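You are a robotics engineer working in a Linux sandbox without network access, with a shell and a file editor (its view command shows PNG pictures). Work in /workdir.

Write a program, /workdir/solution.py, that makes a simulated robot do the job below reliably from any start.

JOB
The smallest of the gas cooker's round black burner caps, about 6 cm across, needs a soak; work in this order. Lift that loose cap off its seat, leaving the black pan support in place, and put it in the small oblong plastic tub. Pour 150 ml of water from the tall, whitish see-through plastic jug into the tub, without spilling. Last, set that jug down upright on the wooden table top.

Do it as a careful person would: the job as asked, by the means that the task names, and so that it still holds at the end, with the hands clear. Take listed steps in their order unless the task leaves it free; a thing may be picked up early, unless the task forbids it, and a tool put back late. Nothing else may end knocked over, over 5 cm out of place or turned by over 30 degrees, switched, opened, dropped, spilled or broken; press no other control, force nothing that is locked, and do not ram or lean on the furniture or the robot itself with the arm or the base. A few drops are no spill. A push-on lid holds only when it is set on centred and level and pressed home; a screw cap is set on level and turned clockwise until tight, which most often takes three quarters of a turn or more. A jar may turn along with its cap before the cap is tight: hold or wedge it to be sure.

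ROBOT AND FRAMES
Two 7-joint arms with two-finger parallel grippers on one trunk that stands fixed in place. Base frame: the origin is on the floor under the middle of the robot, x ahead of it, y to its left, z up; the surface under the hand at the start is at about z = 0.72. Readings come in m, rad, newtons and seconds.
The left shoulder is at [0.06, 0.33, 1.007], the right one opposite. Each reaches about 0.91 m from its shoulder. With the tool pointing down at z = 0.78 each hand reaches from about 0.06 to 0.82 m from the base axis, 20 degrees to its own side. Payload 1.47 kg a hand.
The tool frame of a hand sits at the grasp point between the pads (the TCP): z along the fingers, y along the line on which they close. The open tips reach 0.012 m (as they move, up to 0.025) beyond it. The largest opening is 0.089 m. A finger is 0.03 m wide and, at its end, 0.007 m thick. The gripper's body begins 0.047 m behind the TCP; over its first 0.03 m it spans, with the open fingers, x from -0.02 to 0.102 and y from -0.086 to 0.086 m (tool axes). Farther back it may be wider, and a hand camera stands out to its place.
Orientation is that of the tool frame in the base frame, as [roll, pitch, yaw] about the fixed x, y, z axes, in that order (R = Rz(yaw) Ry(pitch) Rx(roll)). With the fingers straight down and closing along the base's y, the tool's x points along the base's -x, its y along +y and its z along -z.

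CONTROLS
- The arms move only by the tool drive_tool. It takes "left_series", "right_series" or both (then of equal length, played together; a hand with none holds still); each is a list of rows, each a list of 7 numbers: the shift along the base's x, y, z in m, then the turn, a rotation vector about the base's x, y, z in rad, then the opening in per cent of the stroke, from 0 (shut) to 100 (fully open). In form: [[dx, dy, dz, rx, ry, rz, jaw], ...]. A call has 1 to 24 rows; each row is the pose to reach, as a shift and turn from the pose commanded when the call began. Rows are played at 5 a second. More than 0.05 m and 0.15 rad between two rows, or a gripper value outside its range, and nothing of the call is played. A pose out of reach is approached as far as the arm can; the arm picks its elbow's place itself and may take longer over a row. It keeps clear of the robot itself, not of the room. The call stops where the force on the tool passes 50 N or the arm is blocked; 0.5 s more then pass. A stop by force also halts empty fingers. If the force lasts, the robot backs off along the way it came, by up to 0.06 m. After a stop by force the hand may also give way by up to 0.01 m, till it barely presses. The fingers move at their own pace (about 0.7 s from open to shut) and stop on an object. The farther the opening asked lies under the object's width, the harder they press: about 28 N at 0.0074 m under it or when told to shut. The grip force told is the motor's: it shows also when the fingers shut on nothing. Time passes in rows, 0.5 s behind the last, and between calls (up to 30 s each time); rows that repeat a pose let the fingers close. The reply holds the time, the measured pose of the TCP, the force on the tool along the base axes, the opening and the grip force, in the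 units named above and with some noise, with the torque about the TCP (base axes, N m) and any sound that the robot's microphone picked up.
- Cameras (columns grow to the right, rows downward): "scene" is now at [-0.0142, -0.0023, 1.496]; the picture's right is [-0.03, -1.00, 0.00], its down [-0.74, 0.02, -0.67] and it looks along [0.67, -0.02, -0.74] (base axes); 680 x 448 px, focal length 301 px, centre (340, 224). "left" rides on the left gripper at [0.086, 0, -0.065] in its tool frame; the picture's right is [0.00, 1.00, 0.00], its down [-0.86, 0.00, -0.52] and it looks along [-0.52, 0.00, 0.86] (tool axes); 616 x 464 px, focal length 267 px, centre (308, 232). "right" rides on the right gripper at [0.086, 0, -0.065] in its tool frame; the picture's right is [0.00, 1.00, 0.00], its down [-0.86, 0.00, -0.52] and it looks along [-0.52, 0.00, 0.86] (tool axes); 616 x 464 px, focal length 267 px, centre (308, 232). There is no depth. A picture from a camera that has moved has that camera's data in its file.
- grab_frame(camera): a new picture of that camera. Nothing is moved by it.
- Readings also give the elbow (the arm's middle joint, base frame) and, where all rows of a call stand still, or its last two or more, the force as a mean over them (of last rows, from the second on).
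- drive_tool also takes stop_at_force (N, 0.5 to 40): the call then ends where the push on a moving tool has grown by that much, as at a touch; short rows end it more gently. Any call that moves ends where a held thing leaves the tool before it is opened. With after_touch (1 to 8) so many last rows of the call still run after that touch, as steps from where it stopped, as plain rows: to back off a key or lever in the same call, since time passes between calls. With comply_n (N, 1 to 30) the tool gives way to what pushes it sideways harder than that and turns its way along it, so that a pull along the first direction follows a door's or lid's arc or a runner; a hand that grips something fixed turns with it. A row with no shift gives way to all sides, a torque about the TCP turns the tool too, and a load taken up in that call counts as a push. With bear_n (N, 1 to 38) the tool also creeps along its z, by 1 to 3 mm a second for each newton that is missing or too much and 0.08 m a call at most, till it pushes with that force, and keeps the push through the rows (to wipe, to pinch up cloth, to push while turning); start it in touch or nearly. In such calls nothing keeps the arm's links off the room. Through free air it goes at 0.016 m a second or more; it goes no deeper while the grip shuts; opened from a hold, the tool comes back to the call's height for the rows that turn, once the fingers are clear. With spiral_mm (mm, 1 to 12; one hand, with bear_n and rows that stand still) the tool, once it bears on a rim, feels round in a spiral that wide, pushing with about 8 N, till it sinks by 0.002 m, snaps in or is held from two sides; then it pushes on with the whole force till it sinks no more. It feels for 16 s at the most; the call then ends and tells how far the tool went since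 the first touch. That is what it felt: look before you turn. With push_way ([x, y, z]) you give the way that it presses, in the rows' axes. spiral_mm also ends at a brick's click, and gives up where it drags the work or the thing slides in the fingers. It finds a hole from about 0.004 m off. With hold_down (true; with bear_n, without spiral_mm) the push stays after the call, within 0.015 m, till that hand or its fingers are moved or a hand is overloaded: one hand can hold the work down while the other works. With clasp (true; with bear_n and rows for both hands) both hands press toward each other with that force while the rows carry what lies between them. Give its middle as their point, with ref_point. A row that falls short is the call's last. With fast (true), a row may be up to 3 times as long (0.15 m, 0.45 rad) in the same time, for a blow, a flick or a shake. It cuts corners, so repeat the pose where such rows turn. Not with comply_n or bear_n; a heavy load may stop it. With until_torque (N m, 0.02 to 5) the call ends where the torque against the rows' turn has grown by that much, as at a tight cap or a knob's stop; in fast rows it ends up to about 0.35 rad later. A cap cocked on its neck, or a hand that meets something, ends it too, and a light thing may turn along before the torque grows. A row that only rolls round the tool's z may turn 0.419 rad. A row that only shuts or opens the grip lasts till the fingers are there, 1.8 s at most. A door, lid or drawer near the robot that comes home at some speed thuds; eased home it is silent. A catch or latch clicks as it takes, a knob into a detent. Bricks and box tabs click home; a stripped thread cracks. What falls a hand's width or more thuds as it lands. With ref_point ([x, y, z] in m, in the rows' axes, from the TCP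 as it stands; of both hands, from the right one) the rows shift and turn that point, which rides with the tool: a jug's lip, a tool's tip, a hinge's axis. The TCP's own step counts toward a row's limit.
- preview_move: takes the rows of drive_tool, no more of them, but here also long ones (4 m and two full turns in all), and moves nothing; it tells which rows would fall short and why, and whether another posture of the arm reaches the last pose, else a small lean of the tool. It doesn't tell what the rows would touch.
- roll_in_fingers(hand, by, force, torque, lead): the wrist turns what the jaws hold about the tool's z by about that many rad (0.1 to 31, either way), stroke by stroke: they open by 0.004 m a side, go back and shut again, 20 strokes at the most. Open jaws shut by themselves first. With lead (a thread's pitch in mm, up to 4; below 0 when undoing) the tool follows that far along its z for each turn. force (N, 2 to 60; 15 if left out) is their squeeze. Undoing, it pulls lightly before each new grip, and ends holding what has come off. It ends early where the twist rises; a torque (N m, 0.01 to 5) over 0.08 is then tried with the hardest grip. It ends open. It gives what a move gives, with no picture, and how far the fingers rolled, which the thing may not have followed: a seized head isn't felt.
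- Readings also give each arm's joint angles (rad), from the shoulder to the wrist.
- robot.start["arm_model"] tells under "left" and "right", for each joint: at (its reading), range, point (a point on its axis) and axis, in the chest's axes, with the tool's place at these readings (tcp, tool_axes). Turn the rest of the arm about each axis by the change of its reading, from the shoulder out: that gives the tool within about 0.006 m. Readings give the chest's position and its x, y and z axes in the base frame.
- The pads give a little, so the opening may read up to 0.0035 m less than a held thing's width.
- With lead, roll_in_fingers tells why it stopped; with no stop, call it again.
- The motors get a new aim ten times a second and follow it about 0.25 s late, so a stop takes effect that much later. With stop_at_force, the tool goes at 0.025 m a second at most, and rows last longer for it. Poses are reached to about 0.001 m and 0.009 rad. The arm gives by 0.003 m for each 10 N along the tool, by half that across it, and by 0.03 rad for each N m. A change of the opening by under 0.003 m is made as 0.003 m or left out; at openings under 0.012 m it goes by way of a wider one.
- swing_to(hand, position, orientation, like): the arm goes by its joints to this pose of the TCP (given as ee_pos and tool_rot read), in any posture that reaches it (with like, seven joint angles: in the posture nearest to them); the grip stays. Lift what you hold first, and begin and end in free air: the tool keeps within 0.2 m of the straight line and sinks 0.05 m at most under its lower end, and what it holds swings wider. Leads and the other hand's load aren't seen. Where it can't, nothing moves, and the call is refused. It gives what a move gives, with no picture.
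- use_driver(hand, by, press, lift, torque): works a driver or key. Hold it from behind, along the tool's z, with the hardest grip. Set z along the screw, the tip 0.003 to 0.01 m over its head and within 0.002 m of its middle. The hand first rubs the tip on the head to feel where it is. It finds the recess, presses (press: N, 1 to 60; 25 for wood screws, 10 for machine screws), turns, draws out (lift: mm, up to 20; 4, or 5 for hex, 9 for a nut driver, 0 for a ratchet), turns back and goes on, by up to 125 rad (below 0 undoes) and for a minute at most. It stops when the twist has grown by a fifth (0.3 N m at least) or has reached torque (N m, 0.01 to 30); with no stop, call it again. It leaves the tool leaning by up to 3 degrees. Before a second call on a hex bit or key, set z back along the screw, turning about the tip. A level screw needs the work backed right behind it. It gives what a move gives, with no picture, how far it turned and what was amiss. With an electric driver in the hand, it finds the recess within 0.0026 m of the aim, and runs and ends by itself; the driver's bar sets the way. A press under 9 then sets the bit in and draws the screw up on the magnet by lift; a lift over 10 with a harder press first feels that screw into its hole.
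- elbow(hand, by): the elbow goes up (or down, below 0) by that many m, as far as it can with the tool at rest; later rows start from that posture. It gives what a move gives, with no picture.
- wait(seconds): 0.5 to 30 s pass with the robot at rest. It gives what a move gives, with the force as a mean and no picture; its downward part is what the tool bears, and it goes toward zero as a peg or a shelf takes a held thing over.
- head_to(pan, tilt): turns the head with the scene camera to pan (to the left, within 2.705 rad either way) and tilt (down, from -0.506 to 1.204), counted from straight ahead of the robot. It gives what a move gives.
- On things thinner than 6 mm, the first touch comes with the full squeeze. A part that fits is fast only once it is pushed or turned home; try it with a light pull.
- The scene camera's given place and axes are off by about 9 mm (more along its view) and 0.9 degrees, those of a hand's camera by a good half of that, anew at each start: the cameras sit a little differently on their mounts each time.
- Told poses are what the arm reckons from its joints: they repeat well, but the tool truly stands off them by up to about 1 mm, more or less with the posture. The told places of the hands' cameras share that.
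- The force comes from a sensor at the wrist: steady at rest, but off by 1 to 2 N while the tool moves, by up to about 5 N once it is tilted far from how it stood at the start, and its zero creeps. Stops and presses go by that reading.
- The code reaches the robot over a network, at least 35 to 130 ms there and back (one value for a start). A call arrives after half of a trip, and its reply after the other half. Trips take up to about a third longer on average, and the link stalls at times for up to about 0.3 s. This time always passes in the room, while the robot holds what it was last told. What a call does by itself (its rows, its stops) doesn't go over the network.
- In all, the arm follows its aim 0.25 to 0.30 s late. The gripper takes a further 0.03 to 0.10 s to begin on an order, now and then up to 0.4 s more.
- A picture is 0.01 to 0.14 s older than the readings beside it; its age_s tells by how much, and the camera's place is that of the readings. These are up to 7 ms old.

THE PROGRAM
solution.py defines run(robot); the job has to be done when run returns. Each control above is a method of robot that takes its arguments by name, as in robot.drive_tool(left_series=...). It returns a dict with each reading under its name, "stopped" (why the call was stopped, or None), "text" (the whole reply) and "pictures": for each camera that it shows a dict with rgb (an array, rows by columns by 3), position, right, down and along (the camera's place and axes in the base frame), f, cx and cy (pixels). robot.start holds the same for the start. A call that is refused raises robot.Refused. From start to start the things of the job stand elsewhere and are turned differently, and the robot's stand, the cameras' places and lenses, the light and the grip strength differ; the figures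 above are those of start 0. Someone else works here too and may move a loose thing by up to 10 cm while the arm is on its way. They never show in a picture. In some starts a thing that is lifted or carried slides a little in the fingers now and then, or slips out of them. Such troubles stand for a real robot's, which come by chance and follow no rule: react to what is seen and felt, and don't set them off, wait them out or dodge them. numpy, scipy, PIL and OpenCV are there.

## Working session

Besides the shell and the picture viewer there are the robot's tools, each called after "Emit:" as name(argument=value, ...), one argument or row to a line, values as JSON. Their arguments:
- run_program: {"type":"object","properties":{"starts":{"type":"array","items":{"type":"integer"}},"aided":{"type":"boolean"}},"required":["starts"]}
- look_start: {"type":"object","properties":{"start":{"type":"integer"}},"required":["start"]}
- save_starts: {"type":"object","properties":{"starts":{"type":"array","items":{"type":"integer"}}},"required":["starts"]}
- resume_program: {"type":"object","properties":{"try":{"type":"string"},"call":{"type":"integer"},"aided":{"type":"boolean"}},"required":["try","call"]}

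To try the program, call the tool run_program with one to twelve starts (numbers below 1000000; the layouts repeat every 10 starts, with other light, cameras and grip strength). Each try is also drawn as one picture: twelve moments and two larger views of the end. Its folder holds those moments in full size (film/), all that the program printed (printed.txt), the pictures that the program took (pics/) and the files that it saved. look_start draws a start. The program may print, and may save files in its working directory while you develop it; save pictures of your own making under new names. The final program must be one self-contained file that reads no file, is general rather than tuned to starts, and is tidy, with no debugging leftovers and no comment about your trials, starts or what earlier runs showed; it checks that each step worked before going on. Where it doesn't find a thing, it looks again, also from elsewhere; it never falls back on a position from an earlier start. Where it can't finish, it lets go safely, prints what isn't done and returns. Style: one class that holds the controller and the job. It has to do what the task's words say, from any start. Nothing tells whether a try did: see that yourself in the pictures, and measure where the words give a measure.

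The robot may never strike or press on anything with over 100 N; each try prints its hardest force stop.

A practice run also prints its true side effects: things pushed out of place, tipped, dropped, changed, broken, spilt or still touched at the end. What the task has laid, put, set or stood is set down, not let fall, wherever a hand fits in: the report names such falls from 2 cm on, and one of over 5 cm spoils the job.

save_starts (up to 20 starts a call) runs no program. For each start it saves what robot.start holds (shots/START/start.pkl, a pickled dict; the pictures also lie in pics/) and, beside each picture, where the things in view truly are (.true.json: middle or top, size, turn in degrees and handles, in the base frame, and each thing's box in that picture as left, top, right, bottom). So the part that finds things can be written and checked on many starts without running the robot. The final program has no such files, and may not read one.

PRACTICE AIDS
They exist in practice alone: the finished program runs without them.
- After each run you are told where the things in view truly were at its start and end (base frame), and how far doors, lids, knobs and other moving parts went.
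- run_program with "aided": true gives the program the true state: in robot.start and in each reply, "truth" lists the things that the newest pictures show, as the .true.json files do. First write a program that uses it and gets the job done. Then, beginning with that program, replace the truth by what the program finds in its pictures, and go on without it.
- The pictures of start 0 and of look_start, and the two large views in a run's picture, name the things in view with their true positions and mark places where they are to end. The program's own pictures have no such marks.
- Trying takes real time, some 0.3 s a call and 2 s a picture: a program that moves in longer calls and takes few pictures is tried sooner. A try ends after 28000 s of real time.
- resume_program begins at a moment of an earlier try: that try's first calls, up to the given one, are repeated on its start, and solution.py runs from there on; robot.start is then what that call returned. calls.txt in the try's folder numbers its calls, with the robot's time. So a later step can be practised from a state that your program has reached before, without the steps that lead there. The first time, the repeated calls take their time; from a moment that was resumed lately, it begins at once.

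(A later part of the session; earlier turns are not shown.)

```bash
        x += step
    return placed(x), float(((np.abs(offset - rate @ step) < 1.0) & (strength > 3)).mean())


def water_line(view, jug, lowest, highest):
    """The height on the jug's axis of the thin dark line where the water meets the far wall, or None."""
    levels = np.arange(0.004, 0.17, 0.0002)[:, None]
    away = (jug[:3, 3] - view["pose"][:3, 3]) @ jug[:3, :3]
    angles = np.arctan2(away[1], away[0]) + np.linspace(-0.9, 0.9, 61)
    cos, sin, up = np.cos(angles), np.sin(angles), jug[2, :3]
    z = levels - (jug_radius(levels) - 0.0043) * (up[0] * cos + up[1] * sin) / up[2]
    radius = jug_radius(z) - 0.0043
    uv = project(view, moved(jug, np.stack([radius * cos, radius * sin, z], -1)))
    strip = sample(view["red"], uv)
    clear = cv2.erode(sample(view["clear"], uv), np.ones((31, 1), np.uint8)) > 0.99
    dip = cv2.GaussianBlur(strip, (1, 41), 8) - cv2.GaussianBlur(strip, (1, 11), 2)
    score = (np.clip(dip, -1, 5) * clear).sum(1) / np.maximum(clear.sum(1), 20)
    k = np.argmax(score * (levels[:, 0] > lowest) * (levels[:, 0] < highest))
    return float(levels[k, 0]) if score[k] > 0.6 else None


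def prong_yaw(view, cap):
    """The direction, within an eighth of a turn, of the pan support's four prongs round a burner."""
    rings = np.stack([ring(r, 0.003, 120) for r in np.linspace(0.052, 0.072, 5)]) + cap[:3, 3]
    uv = project(view, rings)
    red = sample(view["red"], uv)
    dark = np.maximum(1 - red / (np.median(red) + 1), 0) * sample(view["clear"], uv)
    return float(np.angle((dark * np.exp(4j * np.linspace(0, 2 * np.pi, 120, endpoint=False))).sum()) / 4)


# ----------------------------------------------------------------------------------------- the job

TABLE = 0.72                        # nominal heights, from which the searches set out
SEAT, PAN_SUPPORT, HOB = TABLE + 0.105, TABLE + 0.111, TABLE + 0.08
WORKTOP = np.array([0.5, 0.15, 0.0])
CELL = 0.005
CELLS = box(np.arange(0.1, 0.8, CELL), np.arange(-0.6, 0.9, CELL), [TABLE]).reshape(140, 300, 3)

SHOULDER = {"left": np.array([0.06, 0.33, 1.007]), "right": np.array([0.06, -0.33, 1.007])}
REACH_DOWN = 0.705                  # from the shoulder, with the tool pointing straight down
FINGERS_DOWN = np.diag([1.0, -1.0, -1.0])
PARK = {"left": upright([0.46, 0.50, 0.87], 0.2, 0.15) @ HANDLE_GRIP,
        "right": pose([0.36, -0.36, 1.03], turn([0, 0, -np.pi / 2]) @ FINGERS_DOWN)}
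OPEN, ROUND_CAP, OFF_CAP, ROUND_HANDLE, SHUT = 100.0, 92.0, 85.0, 35.0, 0.0
STROKE = 0.0889

WANTED = 150.0
REST_TILT = np.radians(12.0)        # the jug is carried and read at this tilt
FLOW_TIME = 2.7                     # s in which the water above the crest falls to 1 / e
ML_PER_NEWTON = 1000 / 9.81


class CapSoaker:
    """The controller and the job."""

    def __init__(self, robot):
        self.robot = robot
        self.state = robot.start
        self.troubles = (RuntimeError, robot.Refused)
        self.jaw = {"left": OPEN, "right": OPEN}
        self.mount = {camera: np.eye(4) for camera in ("scene", "left", "right")}
        self.tub = self.jug = None
        self.room_map = None        # over the table's cells: the distance to what is not bare wood
        self.cap_hand = None        # the hand that holds the cap
        self.jug_in_hand = None     # the jug's pose in the left tool's frame while it is held
        self.first_fill = None
        self.poured = 0.0
        self.crest_error = 0.0      # rad by which the jug pours later than its shape suggests

    def run(self):
        steps = [("looking over the table", self.survey),
                 ("putting the cap in the tub", self.cap_into_tub),
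                 ("pouring 150 ml into the tub", self.pour),
                 ("standing the jug on the table", self.finish)]
        for k, (name, step) in enumerate(steps):
            if not self.attempt(name, step):
                self.attempt("letting go", self.let_go)
                print("Not done: " + "; ".join(name for name, _ in steps[k:]) + ".")
                return
        print(f"Done: the cap soaks in {self.poured:.0f} ml and the jug stands on the table.")

    def attempt(self, name, step, tries=5):
        """Runs a step until it works. Each step begins by looking at how things stand."""
        for _ in range(tries):
            try:
                step()
                return True
            except self.troubles as trouble:
                print(f"Trouble in {name}: {trouble}")
        return False

    # ------------------------------------------------------------------------------------ moving

    def call(self, control, **arguments):
        self.state = getattr(self.robot, control)(**arguments)
        return self.state

    def tool(self, hand):
        axes = Rotation.from_euler("xyz", self.state[hand + "_tool_rot"]).as_matrix()
        return pose(self.state[hand + "_ee_pos"], axes)

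    def opening(self, hand):
        return float(np.clip(self.state[hand + "_opening"], 0, STROKE))

    def load(self, hand, seconds=1.0):
        """The weight on a hand at rest, in newtons, including the sensor's offset."""
        return -self.call("wait", seconds=seconds)[hand + "_mean force"][2]

    def rows(self, hand, start, poses):
        return [[*map(float, m[:3, 3] - start[:3, 3]), *map(float, turn_of(m[:3, :3] @ start[:3, :3].T)),
                 self.jaw[hand]] for m in poses]

    def play(self, hand, poses, **options):
        """Drives through poses, one a row. Gives the reason if the arm was stopped."""
        start = self.tool(hand)
        size = int(np.ceil(len(poses) / np.ceil(len(poses) / 18)))
        for k in range(0, len(poses), size):
            part = poses[k:k + size]
            if self.call("drive_tool", **{hand + "_series": self.rows(hand, start, part)}, **options)["stopped"]:
                return self.state["stopped"]
            start = part[-1]
        return None

    def path(self, hand, targets, step, angle):
        poses = [self.tool(hand)]
        for target in targets:
            poses += between(poses[-1], target, step, angle)
        return poses[1:]

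    def move(self, hand, *targets, step=0.04, angle=0.13):
        """Goes through free air by way of the targets, and checks that the last one was reached."""
        for _ in range(2):
            stopped = self.play(hand, self.path(hand, targets, step, angle) + [targets[-1]])
            if stopped:
                raise RuntimeError(f"the {hand} arm was stopped: {stopped}")
            miss = np.linalg.inv(self.tool(hand)) @ targets[-1]
            if np.linalg.norm(miss[:3, 3]) < 0.006 and np.linalg.norm(turn_of(miss[:3, :3])) < 0.04:
                return
            targets = targets[-1:]
        raise RuntimeError(f"the {hand} hand fell short of its aim")

    def feel(self, hand, target, step=0.002, force=2.5):
        """Creeps toward a pose and tells whether something was touched on the way."""
        return self.play(hand, self.path(hand, [target], step, 0.02), stop_at_force=force) is not None

    def grip(self, hand, jaw):
        self.jaw[hand] = jaw
        self.call("drive_tool", **{hand + "_series": [[0, 0, 0, 0, 0, 0, jaw]]})

    def roll_toward(self, hand, target):
        """Rolls the tool in place to face like the target, the way round that its last joint allows."""
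        here = self.tool(hand)
        spin = Rotation.from_matrix(here[:3, :3].T @ target[:3, :3]).as_quat()
        swing = wrap(self.bearing(hand, target) - self.bearing(hand, here))
        joint = self.state[hand + "_joint angles"][6] + swing
        angle = wrap(2 * np.arctan2(spin[2], spin[3]))
        if abs(joint + angle) > 3.0 and abs(wrap(joint + angle)) < abs(joint + angle):
            angle -= np.copysign(2 * np.pi, angle)
        while abs(angle) > 0.3:
            part, here = np.clip(angle, -2.8, 2.8), self.tool(hand)
            stopped = self.play(hand, between(here, here @ pose(axes=turn([0, 0, part])), 1.0, 0.36))
            if stopped:
                raise RuntimeError(f"the {hand} wrist was stopped: {stopped}")
            angle -= part

    def reaches(self, hand, *targets):
        """Asks the arm whether it can go through these poses from where it is."""
        poses = self.path(hand, targets, 1.0, 1.0)
        reply = self.robot.preview_move(**{hand + "_series": self.rows(hand, self.tool(hand), poses)})
        return "short" not in reply["text"]

    @staticmethod
    def bearing(hand, at):
        x, y, _ = at[:3, 3] - SHOULDER[hand]
        return float(np.arctan2(y, x))

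    @staticmethod
    def stretch(hand, at):
        return apart(at, pose(SHOULDER[hand]))

    def from_above(self, hand, place, yaw):
        """The tool pose that points down at a place, leaning outward as little as the reach demands."""
        at = pose(place)
        lean = np.clip((self.stretch(hand, at) - REACH_DOWN) / 0.25, 0, 0.4)
        bearing = self.bearing(hand, at)
        leaning = turn(lean * np.array([np.sin(bearing), -np.cos(bearing), 0]))
        return pose(place, leaning @ turn([0, 0, yaw]) @ FINGERS_DOWN)

    def park(self, hand):
        """Takes an empty hand to where it hides nothing and its camera overlooks the table."""
        here, goal = self.tool(hand), PARK[hand]
        if np.allclose(here, goal, atol=0.02) and self.jaw[hand] == OPEN:
            return
        if here[2, 2] < -0.8:
            self.move(hand, at_height(here, max(here[2, 3], SEAT + 0.07)))
            over = pose([*goal[:2, 3], max(here[2, 3], goal[2, 3])], here[:3, :3])
            self.move(hand, pose([min(here[0, 3], 0.42), here[1, 3], self.tool(hand)[2, 3]], here[:3, :3]), over)
            self.jaw[hand] = OPEN
            self.roll_toward(hand, goal if hand == "right" else self.from_above(hand, over[:3, 3], 2.4))
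        else:
            self.move(hand, here @ pose([0, 0, -0.07]))
            self.jaw[hand] = OPEN
        self.move(hand, goal)

    # ----------------------------------------------------------------------------------- looking

    def view(self, camera, picture):
        axes = Rotation.from_matrix(np.column_stack([picture[k] for k in ("right", "down", "along")])).as_matrix()
        rgb = cv2.GaussianBlur(np.asarray(picture["rgb"], np.float32), (0, 0), 0.7)
        clear = np.zeros(rgb.shape[:2], np.float32)
        clear[4:-4, 4:-4] = 1
        return dict(pose=pose(picture["position"], axes) @ self.mount[camera], f=picture["f"],
                    centre=np.array([picture["cx"], picture["cy"]]) - 0.5,
                    rgb=rgb, red=rgb[..., 0].copy(), blue=rgb[..., 2].copy(), clear=clear)

    def picture(self, camera):
        return self.robot.grab_frame(camera=camera)["pictures"][camera]

    def look(self, camera):
        """A new view, in which the robot's own parts are marked as hiding what lies behind them."""
        view = self.view(camera, self.picture(camera))
        if camera == "scene":
            ball = np.vstack([ring(0.06, 0, 12), ring(0.04, 0.045, 6), ring(0.04, -0.045, 6)])
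            for hand in ("left", "right"):
                tool = self.tool(hand)
                joints = [SHOULDER[hand], self.state[hand + "_elbow"], *moved(tool, [[0, 0, -0.27], [0, 0, -0.09]])]
                for a, b in zip(joints, joints[1:]):
                    paint(view, view["clear"], np.vstack([ball + a, ball + b]), 0)
                paint(view, view["clear"], moved(tool, box([-0.02, 0.03], [-0.07, 0.07], [-0.09, 0.01])), 0)
        else:
            for part in finger_boxes(self.opening(camera), FINGER_WITH_LINKS):
                paint(view, view["clear"], moved(self.tool(camera), part), 0)
            paint(view, view["clear"], moved(self.tool(camera), box([0, 0.03], [-0.09, 0.09], [-0.047])), 0)
        return view

    def calibrate(self, hand):
        """Finds how a hand's camera sits on its mount from where it sees the open fingers."""
        fingers = dict(parts=finger_boxes(self.opening(hand), FINGER), channel="red", polarity=-1)
        self.mount[hand] = np.eye(4)
        view = self.view(hand, self.picture(hand))
        view["pose"] = told = np.linalg.inv(self.tool(hand)) @ view["pose"]
        guess, _ = search([view], fingers, [np.eye(4)], [0.016] * 3, 0.002)
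        seen, share = fit([view], fingers, guess, np.array([0.004] * 3 + [0.006] * 3), told[:3, 3])
        if share < 0.45:
            self.move(hand, pose([-0.03, 0, 0.02]) @ self.tool(hand))
            raise RuntimeError(f"the {hand} camera does not show the fingers clearly")
        self.mount[hand] = np.linalg.inv(told) @ np.linalg.inv(seen) @ told

    def survey(self):
        """Clears the view, calibrates the cameras, and finds the tub, the bare table and the jug."""
        self.call("head_to", pan=0.1, tilt=0.92)
        for hand in ("left", "right"):
            self.park(hand)
            self.calibrate(hand)
        self.mount["scene"] = np.eye(4)
        self.tub = None
        scene, rough = self.sight(TUB, [TABLE], np.arange(12) * np.pi / 12, 0.6)
        self.tub = self.refine_tub([self.look("left"), self.look("right")], rough, 0.04)
        if self.tub is None:
            raise RuntimeError("the hand cameras do not see the tub")
        offset = (self.tub[:3, 3] - rough[:3, 3]) @ scene["pose"][:3, :3]
        self.mount["scene"] = pose(offset)
        scene["pose"] = scene["pose"] @ self.mount["scene"]
        self.map_table(scene)
        self.jug = self.sight_jug()

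    def sight(self, shape, heights, yaws, least):
        """Looks for a shape all over the worktop with the scene camera, turning the head if need be."""
        guesses = [upright(WORKTOP + z * UP, yaw) for z in heights for yaw in yaws]
        for pan, tilt in ((None, None), (0.45, 0.85), (-0.25, 0.85), (0.1, 0.92)):
            if pan is not None:
                self.call("head_to", pan=pan, tilt=tilt)
            view = self.look("scene")
            guess, score = search([view], shape, guesses, [0.33, 0.55, 0], 0.008 if shape is CAP else 0.012)
            found, share = fit([view], shape, guess, np.array([0.01, 0.01, 1e-4, 1e-4, 1e-4, 0.15]), reach=4)
            if score > 0.45 and share > least:
                return view, found
        raise RuntimeError("the scene camera does not show what it looks for")

    def refine_tub(self, views, guess, reach):
        """The tub's pose from a search round a guess, or None."""
        yaws = yaw_of(guess) + np.arange(-2, 3) * np.pi / 12
        near, _ = search(views, TUB, [upright(guess[:3, 3], yaw) for yaw in yaws], [reach, reach, 0], 0.01)
        tub, share = fit(views, TUB, near, np.array([0.01, 0.01, 0.0005, 1e-4, 1e-4, 0.15]), reach=10)
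        return tub if share > 0.5 else None

    def find_tub(self, *cameras):
        """Looks for the tub anew and tells whether it still stands where it stood."""
        views = [self.look(camera) for camera in ("scene",) + cameras]
        for view, camera in zip(views, ("scene",) + cameras):
            if self.jug_in_hand is not None:
                paint(view, view["clear"], moved(self.held_jug(), JUG["parts"][0]), 0)
            if self.cap_hand == camera:
                paint(view, view["clear"], moved(self.tool(camera), ring(0.038, 0.011)), 0)
        before, tub = self.tub, self.refine_tub(views, self.tub, 0.13)
        if tub is None:
            tub = self.sight(TUB, [before[2, 3]], np.arange(12) * np.pi / 12, 0.6)[1]
        self.tub = tub
        return apart(tub, before) < 0.008 and abs(wrap(yaw_of(tub) - yaw_of(before), np.pi)) < 0.12

    def sight_jug(self):
        """The standing jug's rough pose. Its handle is taken to face the robot until a hand looks."""
        return self.sight(JUG_BODY, [PAN_SUPPORT, self.tub[2, 3]], [0.0], 0.45)[1]

    def map_table(self, scene):
        """Marks the cells that have the colour of the wood round the tub, the tub's own included."""
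        uv = project(scene, CELLS)
        colour = np.log(sample(cv2.medianBlur(scene["rgb"], 5), uv) + 8)
        clear = sample(scene["clear"], uv) > 0.5
        distance = np.linalg.norm(CELLS[..., :2] - self.tub[:2, 3], axis=-1)
        tint = colour - np.median(colour[clear & (distance > 0.11) & (distance < 0.2) & (CELLS[..., 0] < 0.5)], 0)
        red, green, blue = np.moveaxis(tint, -1, 0)
        wood = clear & (np.abs(red - green) < 0.09) & (np.abs(blue - green) < 0.16) & (np.abs(green) < 0.5)
        under_tub = np.zeros_like(scene["clear"])
        paint(scene, under_tub, moved(self.tub, TUB["parts"][0] * [1.25, 1.2, 1]), 1)
        wood = cv2.medianBlur((wood | (sample(under_tub, uv) > 0.5)).astype(np.uint8), 5)
        wood[[0, -1]] = wood[:, [0, -1]] = 0
        self.room_map = cv2.distanceTransform(wood, cv2.DIST_L2, 5) * CELL

    def room(self, points):
        """The least distance from any of the points, seen from above, to what is not bare table."""
        return float(sample(self.room_map, (points[None, :, 1::-1] - CELLS[0, 0, 1::-1]) / CELL).min())

    def bare_spot(self, near, radius):
        """The place on the table nearest to a wish with so much room, away from the tub and the jug."""
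        room = np.minimum(self.room_map, np.linalg.norm(CELLS[..., :2] - self.tub[:2, 3], axis=-1) - 0.11)
        if self.jug_in_hand is None:
            room = np.minimum(room, np.linalg.norm(CELLS[..., :2] - self.jug[:2, 3], axis=-1) - 0.18)
        cost = np.linalg.norm(CELLS[..., :2] - near, axis=-1) + 20 * np.maximum(radius - room, 0)
        cell = np.unravel_index(cost.argmin(), cost.shape)
        if room[cell] < 0.7 * radius:
            raise RuntimeError("there is no free place on the table")
        return np.array([*CELLS[cell][:2], self.tub[2, 3]])

    # ----------------------------------------------------------------------------------- the cap

    def cap_into_tub(self):
        for _ in range(3):
            if self.cap_hand and not self.holds_cap():
                self.cap_hand = None
            if self.cap_hand is None:
                self.clear_view()
                cap = self.sight(CAP, [SEAT, HOB, self.tub[2, 3] + 0.002], [0.0], 0.55)[1]
                self.find_tub("right")
                if self.cap_in_tub():
                    return
                self.take_cap(cap)
            self.deliver_cap()
        raise RuntimeError("the cap is not in the tub")

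    def clear_view(self):
        self.park("right")
        if self.jug_in_hand is None:
            self.park("left")

    def holds_cap(self):
        return abs(self.opening(self.cap_hand) - 2 * CAP_RADIUS) < 0.008

    def cap_in_tub(self):
        """Whether the scene camera shows the cap on the tub's floor."""
        view = self.look("scene")
        cap, score = search([view], CAP, [raised(self.tub, 0.003)], [0.06, 0.06, 0], 0.006)
        x, y, _ = moved(np.linalg.inv(self.tub), cap[:3, 3])
        return score > 0.6 and abs(x) < 0.03 and abs(y) < 0.055

    def clear_jug_from(self, poses):
        """Lifts the jug aside, if the right hand would pass too near it on its way through the poses."""
        if self.jug_in_hand is not None:
            return
        self.jug = self.sight_jug()
        way = [m for a, b in zip(poses, poses[1:]) for m in between(a, b, 0.02, 0.3)]
        hand = np.vstack([moved(m, HAND_OUTLINE) for m in way])[:, :2]
        body, handle = moved(self.jug, [[0, 0, 0], [-0.1, 0, 0]])[:, :2]
        if min(np.linalg.norm(hand - body, axis=1).min() - 0.062,
               np.linalg.norm(hand - handle, axis=1).min() - 0.03) < 0.025:
            self.take_jug()
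            self.carry_jug(self.aside())

    def aside(self):
        """Where the jug waits while the right hand works at the tub."""
        return upright([0.45, max(0.42, self.tub[1, 3] + 0.27), PAN_SUPPORT + 0.04], 0.0, REST_TILT)

    def take_cap(self, cap):
        on_table = cap[2, 3] < HOB - 0.02
        hand = "right"
        if self.stretch("right", cap) > REACH_DOWN + 0.08 or (
                self.stretch("right", self.tub) > REACH_DOWN and self.stretch("left", cap) < REACH_DOWN - 0.03):
            hand = "left"
            self.stand_jug()
        yaw = self.roomy_yaw(hand, cap, np.arange(-0.8, 3.3, 0.2)) if on_table else -np.pi / 4
        hover = raised(self.from_above(hand, cap[:3, 3], yaw), 0.075 if on_table else 0.065)
        first_look = raised(hover, 0.04)
        first_look[:2, 3] += 0.03 * unit(SHOULDER[hand][:2] - cap[:2, 3])
        gate = pose([min(cap[0, 3], 0.40), cap[1, 3] - 0.04 * (hand == "right"), SEAT + 0.13], hover[:3, :3])
        if hand == "right":
            self.clear_jug_from([gate, first_look, hover])
        else:
            self.move(hand, self.from_above(hand, PARK[hand][:3, 3], 2.4))
        self.roll_toward(hand, hover)
        self.move(hand, gate, first_look)

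        views = [self.look(hand)]
        cap = self.refine_cap(views, cap, 0.11)
        if not on_table:
            yaw += prong_yaw(views[0], cap)
        for _ in range(3):
            self.jaw[hand] = ROUND_CAP
            self.move(hand, raised(self.from_above(hand, cap[:3, 3], yaw), 0.06))
            before, cap = cap, self.refine_cap([self.look(hand)], cap, 0.04)
            if apart(cap, before) < 0.006:
                break

        grasp = self.from_above(hand, cap[:3, 3], yaw)
        tips = 0.012 + finger_advance(2 * CAP_RADIUS)
        grasp = grasp @ pose([0, 0, 0.004 + CAP_RADIUS * abs(grasp[2, 1]) - tips])
        self.move(hand, raised(grasp, 0.018), step=0.015)
        if self.feel(hand, raised(grasp, -0.005 * on_table)):
            if self.tool(hand)[2, 3] > grasp[2, 3] + 0.005:
                raise RuntimeError("the fingers met something beside the cap")
            self.move(hand, raised(self.tool(hand), 0.0065))
        self.grip(hand, SHUT)
        self.cap_hand = hand
        if not self.holds_cap():
            self.cap_hand = None
            self.grip(hand, ROUND_CAP)
            raise RuntimeError("the fingers did not close on the cap")
        self.move(hand, raised(self.tool(hand), 0.012), step=0.004)
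        self.move(hand, at_height(self.tool(hand), self.carry_height(on_table)), step=0.015)
        if not on_table:
            self.move(hand, at_height(gate, self.carry_height(False)), step=0.03)

    def carry_height(self, over_table):
        """The height of the tool that carries the cap just clear of the tub, or of the pan support."""
        return self.tub[2, 3] + TUB_HEIGHT + 0.042 if over_table else PAN_SUPPORT + 0.048

    def refine_cap(self, views, guess, reach):
        heights = [raised(guess, z) for z in (-0.024, -0.012, 0, 0.012)]
        near, score = search(views, CAP, heights, [reach, reach, 0], 0.005)
        cap, share = fit(views, CAP, near, np.array([0.01, 0.01, 0.01, 0.01, 0.01, 1e-4]), reach=10)
        if score < 0.45 or share < 0.4:
            raise RuntimeError("the hand camera does not show the cap")
        return pose(cap[:3, 3])

    def roomy_yaw(self, hand, place, yaws, penalties=0.0):
        """Of the yaws within the wrist's range, the one that keeps the lowered hand clearest of things."""
        yaws = np.asarray(yaws, float)
        rooms = [min(0.07, self.room(moved(upright(place[:3, 3], yaw), HAND_OUTLINE))) for yaw in yaws]
        strain = np.abs(wrap(yaws - self.bearing(hand, place) - 0.2))
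        return float(yaws[np.argmax(np.array(rooms) - penalties - 0.002 * strain - (strain > 2.85))])

    def deliver_cap(self):
        """Lays the held cap in the tub, or on the table for the other hand if the tub is out of reach."""
        hand = self.cap_hand
        self.find_tub(hand)
        for _ in range(4):
            relay = self.stretch(hand, self.tub) > REACH_DOWN
            if relay:
                floor = self.spot_for_cap(hand)
            else:
                askew = np.tile(np.radians(np.arange(-25, 26, 5)), 2)
                yaws = yaw_of(self.tub) + askew + np.repeat([0, np.pi], len(askew) // 2)
                yaw = self.roomy_yaw(hand, self.tub, yaws, 0.03 * np.abs(askew))
                floor = self.from_above(hand, self.tub[:3, 3] + 0.003 * UP, yaw)
            self.bring_cap(hand, floor)
            if self.find_tub(hand):
                self.lay_cap(hand, floor)
                return
        raise RuntimeError("the tub keeps moving")

    def spot_for_cap(self, hand):
        spot = self.bare_spot([0.36, 0.04], 0.09)
        return self.from_above(hand, spot, self.roomy_yaw(hand, pose(spot), np.arange(-0.8, 3.3, 0.2)))

    def bring_cap(self, hand, floor):
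        """Carries the cap to just over the height of the tub's rim above a place."""
        here = self.tool(hand)
        height = max(here[2, 3], self.carry_height(False))
        if hand == "right":
            self.clear_jug_from([pose(here[:3, 3], floor[:3, :3]), floor])
        if self.jug_in_hand is not None:
            self.carry_jug(self.aside())
        if np.linalg.norm(turn_of(here[:3, :3].T @ floor[:3, :3])) > 0.5 or apart(here, floor) > 0.02:
            self.move(hand, at_height(here, height))
            self.roll_toward(hand, floor)
            self.move(hand, at_height(floor, height), step=0.03)

    def lay_cap(self, hand, floor):
        """Lowers the cap until it is felt to touch, and lets go."""
        resting = floor @ pose([0, 0, -0.012 - finger_advance(2 * CAP_RADIUS)])
        self.move(hand, raised(resting, TUB_HEIGHT + 0.015), step=0.02)
        touched = self.feel(hand, raised(resting, 0.014), step=0.005, force=3.0)
        if touched or not self.feel(hand, raised(resting, -0.012)) or not self.holds_cap():
            self.move(hand, at_height(floor, self.carry_height(False)), step=0.02)
            raise RuntimeError("the cap did not come to rest where it should")
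        self.grip(hand, OFF_CAP)
        self.cap_hand = None
        self.move(hand, raised(self.tool(hand), 0.06), step=0.015)

    # ----------------------------------------------------------------------------------- the jug

    def held_jug(self):
        return self.tool("left") @ self.jug_in_hand

    def holding(self, jug):
        """The tool pose that puts the held jug in a pose."""
        return jug @ np.linalg.inv(self.jug_in_hand)

    def check_jug(self):
        if self.jug_in_hand is not None and not 0.008 < self.opening("left") < 0.026:
            self.jug_in_hand = None
            self.grip("left", ROUND_HANDLE)
            raise RuntimeError("the jug's handle is not between the fingers")

    def refine_jug(self, guess, reach, yaws):
        view = self.look("left")
        body, _ = search([view], JUG_BODY, [guess], [reach, reach, 0], 0.008)
        turned = [upright(body[:3, 3], yaw_of(guess) + yaw) for yaw in yaws]
        near, _ = search([view], JUG, turned, [0.012, 0.012, 0.004], 0.004)
        jug, share = fit([view], JUG, near, np.array([0.005, 0.005, 0.003, 0.002, 0.002, 0.1]), reach=12)
        if share < 0.5:
            raise RuntimeError("the hand camera does not show the jug")
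        return upright(jug[:3, 3], yaw_of(jug))

    def take_jug(self):
        """Grips the upright part of the handle from the side, just under its bend, and lifts the jug."""
        self.check_jug()
        if self.jug_in_hand is not None:
            return
        self.park("left")
        jug = self.sight_jug()
        self.move("left", jug @ pose([0.02, 0.22, 0.06]) @ HANDLE_GRIP)
        jug = self.refine_jug(jug, 0.12, np.radians(np.arange(-90, 91, 7.5)))
        for gap in (0.13, 0.06):
            for _ in range(3):
                self.jaw["left"] = OPEN if gap > 0.1 else ROUND_HANDLE
                self.move("left", jug @ pose([0, gap, 0]) @ HANDLE_GRIP, step=0.025)
                before, jug = jug, self.refine_jug(jug, 0.016, np.radians([-6, -3, 0, 3, 6]))
                if apart(jug, before) < 0.005:
                    break
        self.jug = jug
        self.move("left", jug @ pose([0, 0.045, 0]) @ HANDLE_GRIP, step=0.01)
        if self.feel("left", jug @ HANDLE_GRIP, step=0.004, force=3.0):
            raise RuntimeError("the fingers met something beside the handle")
        self.grip("left", SHUT)
        self.jug_in_hand = np.linalg.inv(HANDLE_GRIP)
        self.check_jug()
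        self.move("left", raised(self.tool("left"), 0.01), raised(self.tool("left"), 0.04), step=0.008)
        self.watch_jug()

    def watch_jug(self):
        """Measures how the jug sits in the fingers now, and gives the view that shows it."""
        self.check_jug()
        view = self.look("left")
        spread, pivot = np.array([0.002, 0.003, 0.004, 0.04, 0.025, 0.04]), HANDLE_GRIP[:3, 3]
        jug, share = fit([view], JUG, self.held_jug(), spread, pivot, reach=16)
        if share < 0.7:
            swings = [pose(pivot) @ pose(axes=turn([roll, 0, yaw])) @ pose(-pivot)
                      for roll in (-0.14, -0.07, 0, 0.07, 0.14) for yaw in (-0.07, 0, 0.07)]
            near, _ = search([view], JUG, [self.held_jug() @ m for m in swings], [0.009] * 3, 0.003)
            jug, share = max((jug, share), fit([view], JUG, near, spread, pivot, reach=16), key=lambda r: r[1])
        if share < 0.45:
            raise RuntimeError("the hand camera does not show how the jug is held")
        self.jug_in_hand = np.linalg.inv(self.tool("left")) @ jug
        return view

    def carry_jug(self, goal):
        """Takes the held jug to a pose, high enough to pass over the cooker and the tub."""
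        jug = self.held_jug()
        targets = [goal]
        if apart(jug, goal) > 0.05:
            height = max(jug[2, 3], goal[2, 3], PAN_SUPPORT + 0.035)
            targets = [at_height(jug, height), at_height(goal, height), goal]
        self.move("left", *map(self.holding, targets), step=0.025, angle=0.07)
        self.check_jug()

    def headings(self, jug_at):
        """Headings for a held jug, of which jug_at gives the pose, those first that suit the arm best."""
        def strain(heading):
            wrist = jug_at(heading) @ HANDLE_GRIP @ pose([0, 0, -0.25])
            return abs(self.stretch("left", wrist) - 0.38)
        return sorted(np.radians(np.arange(-90, 21, 10)), key=strain)

    def stand_jug(self):
        """Stands the held jug on a bare part of the table, by touch, and takes the hand away."""
        self.check_jug()
        if self.jug_in_hand is None:
            return
        if tilt_of(self.held_jug()) > 2 * REST_TILT:
            self.tip_to(REST_TILT)
        for _ in range(3):
            spot = self.bare_spot([0.44, 0.12], 0.085)
            options = (upright(spot, heading) for heading in self.headings(lambda h: upright(spot, h)))
            goal = next((m for m in options if self.reaches("left", self.holding(raised(m, 0.14)), self.holding(m))),
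                        None)
            if goal is None:
                raise RuntimeError("the arm does not reach a free place on the table")
            self.carry_jug(raised(goal, TUB_HEIGHT + 0.03))
            self.find_tub("right")
            if apart(self.tub, goal) > 0.175:
                break
        self.watch_jug()
        self.carry_jug(raised(goal, 0.014))
        if not self.feel("left", self.holding(raised(goal, -0.015)), step=0.0015, force=2.0):
            self.carry_jug(raised(goal, 0.08))
            raise RuntimeError("the jug did not come to rest on the table")
        self.jug = upright(self.held_jug()[:3, 3], yaw_of(self.held_jug()))
        self.grip("left", ROUND_HANDLE)
        self.jug_in_hand = None
        free = self.jug @ pose([0, 0, -0.002]) @ HANDLE_GRIP
        self.move("left", free, free @ pose([0, 0, -0.07]), step=0.01)

    # --------------------------------------------------------------------------------- the water

    def pouring(self, heading, tilt):
        """The jug's pose with its lip over the tub, as low as it clears the rim and the table."""
        lip = self.tub[:3, 3] - 0.012 * np.array([np.cos(heading), np.sin(heading), 0])
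        jug = upright(lip, heading, tilt) @ pose(-JUG_LIP)
        x, y, z = moved(np.linalg.inv(self.tub) @ jug, JUG_SKIN).T
        over_tub = (np.abs(x) < 0.075) & (np.abs(y) < 0.103)
        return raised(jug, (np.where(over_tub, TUB_HEIGHT, 0.004) - z).max() + 0.013 + 0.02 * np.cos(tilt) ** 2)

    def tip_to(self, tilt, angle=0.09):
        """Tips the jug over the tub, keeping its heading and its lip's place."""
        now, heading = tilt_of(self.held_jug()), yaw_of(self.held_jug())
        tilts = np.linspace(now, tilt, int(abs(tilt - now) / angle) + 2)[1:]
        self.move("left", *(self.holding(self.pouring(heading, t)) for t in tilts), angle=0.14)
        self.check_jug()

    def face_tub(self):
        """Brings the jug to the tub, nearly upright, from a side where it has room to lie down."""
        headings = self.headings(lambda h: self.pouring(h, 0.7))
        rooms = {h: self.room(moved(self.pouring(h, 1.3), JUG["parts"][0])) for h in headings}
        for heading in sorted(headings, key=lambda h: rooms[h] < min(0.05, max(rooms[h] for h in headings[:4]))):
            way = [self.pouring(heading, tilt) for tilt in (REST_TILT, 0.8, 1.45)]
            if self.reaches("left", *map(self.holding, [at_height(way[0], PAN_SUPPORT + 0.04)] + way)):
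                self.carry_jug(way[0])
                return
        raise RuntimeError("the arm cannot tip the jug over the tub")

    def read_water(self, expected=None):
        """The water in the nearly upright jug by its line (None if unseen), and the weight on the hand."""
        weight = self.load("left", 1.5) * ML_PER_NEWTON
        view = self.watch_jug()
        jug = self.held_jug()
        level = water_line(view, jug, 0.008, 0.16)
        return (None if level is None else water(tilt_of(jug), 0.0, level)), weight

    def pour(self):
        """Pours most of the amount, measures what went, and tops up until it is right."""
        self.take_jug()
        if tilt_of(self.held_jug()) > 2 * REST_TILT:
            self.tip_to(REST_TILT)
        self.find_tub("right")
        self.face_tub()
        volume, weight = self.read_water()
        if self.first_fill is None:
            self.first_fill = volume
        for _ in range(5):
            self.poured = self.first_fill - volume
            missing = WANTED - self.poured
            if missing < 4:
                return
            expected, tilt = self.dispense(volume, missing - (0.12 * missing if missing > 40 else 0))
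            volume, weight = self.read_water()
            self.crest_error += brim_tilt(expected) - brim_tilt(volume)
        raise RuntimeError("the water does not run as it should")

    def dispense(self, volume, amount):
        """Tips the jug until, by the flow law, the amount has run out. Gives what should be left."""
        goal = volume - amount
        self.tip_to(brim_tilt(volume) + self.crest_error - np.radians(5))
        self.watch_jug()
        if not self.find_tub("right"):
            raise RuntimeError("the tub was moved")
        aim = brim_tilt(goal - 10) + self.crest_error
        clock, tilt = self.state["clock"], tilt_of(self.held_jug())
        for _ in range(12):
            excess = volume - capacity(tilt - self.crest_error)
            if volume - goal < 1:
                break
            if excess < volume - goal + 4:
                self.tip_to(aim, angle=0.012)
                aim += 0.003
            else:
                seconds = FLOW_TIME * np.log(excess / (excess - volume + goal)) - 1.0
                if seconds < 0.5:
                    break
                self.call("wait", seconds=float(seconds))
            now, new_tilt = self.state["clock"], tilt_of(self.held_jug())
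            for t in np.interp(np.arange(clock, now, 0.05), [clock, now - 0.5], [tilt, new_tilt]):
                volume -= max(volume - capacity(t - self.crest_error), 0) * 0.05 / FLOW_TIME
            clock, tilt = now, new_tilt
        self.tip_to(REST_TILT)
        return volume, tilt

    # ----------------------------------------------------------------------------------- the end

    def finish(self):
        self.stand_jug()
        self.clear_view()
        jug, share = fit([self.look("left"), self.look("scene")], JUG, self.jug, np.array([0.005] * 3 + [0.02] * 3))
        if share < 0.4 or jug[2, 2] < 0.99 or abs(jug[2, 3] - self.tub[2, 3]) > 0.015:
            raise RuntimeError("the jug is not seen standing on the table")

    def let_go(self):
        """Puts down whatever the hands hold, on bare table, and takes them away."""
        if self.cap_hand and self.holds_cap():
            floor = self.spot_for_cap(self.cap_hand)
            self.bring_cap(self.cap_hand, floor)
            self.lay_cap(self.cap_hand, floor)
        self.stand_jug()
        self.clear_view()


def run(robot):
    CapSoaker(robot).run()
EOF
cat > dev/t_off.py <<'EOF'
from dv import *; import core; from core import *; import time
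class Fake:
    Refused=ValueError
    def __init__(s,st): s.start=st
    def grab_frame(s,camera): return s.start
    def head_to(s,**k): return s.start
ims=[];labs=[]
for i in range(20):
    st=pickle.load(open(f'shots/{i}/start.pkl','rb')); c=CapSoaker(Fake(st)); T=truth(i); out=[]
    v=c.look('scene')
    for nm,sh,hs,ys in(('clear plastic tub',TUB,[TABLE],np.arange(12)*np.pi/12),('small burner cap',CAP,[SEAT,HOB,TABLE+.002],[0]),('plastic jug',JUG_BODY,[PAN_SUPPORT,TABLE],[0])):
        t=time.time(); g,sc=search([v],sh,[upright(WORKTOP+z*UP,y) for z in hs for y in ys],[.33,.55,0],.008 if sh is CAP else .012)
        P,q=fit([v],sh,g,np.array([0.01, 0.01, 1e-4, 1e-4, 1e-4, 0.15]),reach=4)
        tr=np.array(T[nm]['centre'])+[.017*(sh is JUG_BODY),0,0]
        out.append('%s %s z%.3f sc %.2f q %.2f %.1fs'%(nm[-3:],((P[:2,3]-tr[:2])*1000).round(0),P[2,3],sc,q,time.time()-t))
        if sh is TUB: c.tub=P
    print(i,' | '.join(out))
    c.map_table(v); o=sample(v['rgb'],project(v,CELLS)).clip(0,255).astype(np.uint8)[...,::-1].copy()
    o=cv2.resize(o,None,fx=1.6,fy=1.6); m=cv2.resize((c.room_map>0).astype(np.uint8),None,fx=1.6,fy=1.6,interpolation=cv2.INTER_NEAREST)
    cv2.drawContours(o,cv2.findContours(m,cv2.RETR_LIST,cv2.CHAIN_APPROX_NONE)[0],-1,(0,255,0),1)
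    ims.append(o[::-1,::-1]); labs.append(i)
sheet('dev/c.png',ims,4,labs)
EOF
time python3 dev/t_off.py
```

```text
0 tub [-13.   0.] z0.720 sc 1.00 q 1.00 0.2s | cap [14. -1.] z0.800 sc 0.95 q 0.89 0.1s | jug [-11.   0.] z0.831 sc 0.67 q 0.89 0.0s
1 tub [-5.  0.] z0.720 sc 0.82 q 0.99 0.2s | cap [16.  1.] z0.800 sc 0.86 q 1.00 0.1s | jug [-10.  -1.] z0.831 sc 0.81 q 0.93 0.0s
2 tub [ 13. -17.] z0.720 sc 0.73 q 0.97 0.1s | cap [ 68. 442.] z0.800 sc 0.81 q 0.76 0.0s | jug [ 13. -20.] z0.831 sc 0.67 q 0.81 0.0s
3 tub [7. 0.] z0.720 sc 0.96 q 1.00 0.2s | cap [-24. 746.] z0.722 sc 0.88 q 0.52 0.1s | jug [ 8. -0.] z0.831 sc 0.98 q 0.91 0.0s
4 tub [-3.  4.] z0.720 sc 1.00 q 1.00 0.1s | cap [-2.  3.] z0.825 sc 0.99 q 1.00 0.1s | jug [-2.  3.] z0.831 sc 0.96 q 0.83 0.0s
5 tub [-16.  -2.] z0.720 sc 1.00 q 1.00 0.2s | cap [-21.  -9.] z0.825 sc 0.98 q 0.95 0.1s | jug [167.  -6.] z0.720 sc 0.48 q 0.74 0.0s
6 tub [-16.  -4.] z0.720 sc 1.00 q 0.84 0.2s | cap [12. -1.] z0.800 sc 0.97 q 1.00 0.1s | jug [-16.  -1.] z0.831 sc 0.97 q 0.91 0.0s
7 tub [3. 4.] z0.720 sc 1.00 q 0.97 0.1s | cap [41. -1.] z0.800 sc 0.97 q 0.86 0.1s | jug [7. 4.] z0.831 sc 0.91 q 0.70 0.0s
8 tub [-14.   4.] z0.720 sc 0.99 q 1.00 0.2s | cap [12.  1.] z0.800 sc 0.99 q 1.00 0.1s | jug [-10.   0.] z0.831 sc 0.74 q 0.88 0.0s
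9 tub [-2. 21.] z0.720 sc 1.00 q 0.81 0.2s | cap [-1. 17.] z0.825 sc 0.96 q 1.00 0.1s | jug [ 9. 14.] z0.831 sc 0.64 q 0.73 0.0s
10 tub [-11. -16.] z0.720 sc 1.00 q 0.88 0.2s | cap [-53. 712.] z0.722 sc 0.81 q 0.57 0.1s | jug [-15. -15.] z0.831 sc 1.00 q 0.84 0.0s
11 tub [-17.   5.] z0.720 sc 0.82 q 1.00 0.2s | cap [-55. 753.] z0.722 sc 0.92 q 0.57 0.1s | jug [-15.   5.] z0.831 sc 0.98 q 0.91 0.0s
12 tub [-6. -9.] z0.720 sc 0.89 q 0.92 0.2s | cap [99. -3.] z0.722 sc 0.92 q 0.48 0.1s | jug [-7. -4.] z0.831 sc 0.98 q 0.82 0.0s
13 tub [ 1. -5.] z0.720 sc 0.99 q 1.00 0.2s | cap [-25. 736.] z0.722 sc 1.00 q 0.61 0.1s | jug [ 3. -7.] z0.831 sc 0.96 q 0.73 0.0s
14 tub [-6.  8.] z0.720 sc 1.00 q 1.00 0.2s | cap [-44. 750.] z0.722 sc 0.90 q 0.77 0.1s | jug [-7.  9.] z0.831 sc 0.99 q 0.93 0.0s
15 tub [ 3. -0.] z0.720 sc 0.94 q 1.00 0.2s | cap [15. -2.] z0.825 sc 0.94 q 1.00 0.1s | jug [-408. -215.] z0.831 sc 0.16 q 0.14 0.0s
16 tub [-27. -17.] z0.720 sc 1.00 q 1.00 0.1s | cap [-58. 716.] z0.722 sc 0.96 q 0.85 0.1s | jug [-27. -19.] z0.831 sc 0.98 q 0.91 0.0s
17 tub [ 4. -0.] z0.720 sc 1.00 q 1.00 0.2s | cap [ 6. -1.] z0.825 sc 0.98 q 1.00 0.1s | jug [ 6. -1.] z0.831 sc 0.97 q 0.89 0.0s
18 tub [-8.  5.] z0.720 sc 0.98 q 0.89 0.2s | cap [-15.   3.] z0.825 sc 0.97 q 0.95 0.1s | jug [-13.   1.] z0.831 sc 0.61 q 1.00 0.0s
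19 tub [4. 0.] z0.720 sc 1.00 q 0.86 0.2s | cap [-23. 751.] z0.722 sc 0.90 q 0.54 0.1s | jug [ 6. -2.] z0.831 sc 0.97 q 0.77 0.0s
real	0m6.022s
user	0m5.825s
sys	0m0.972s
```

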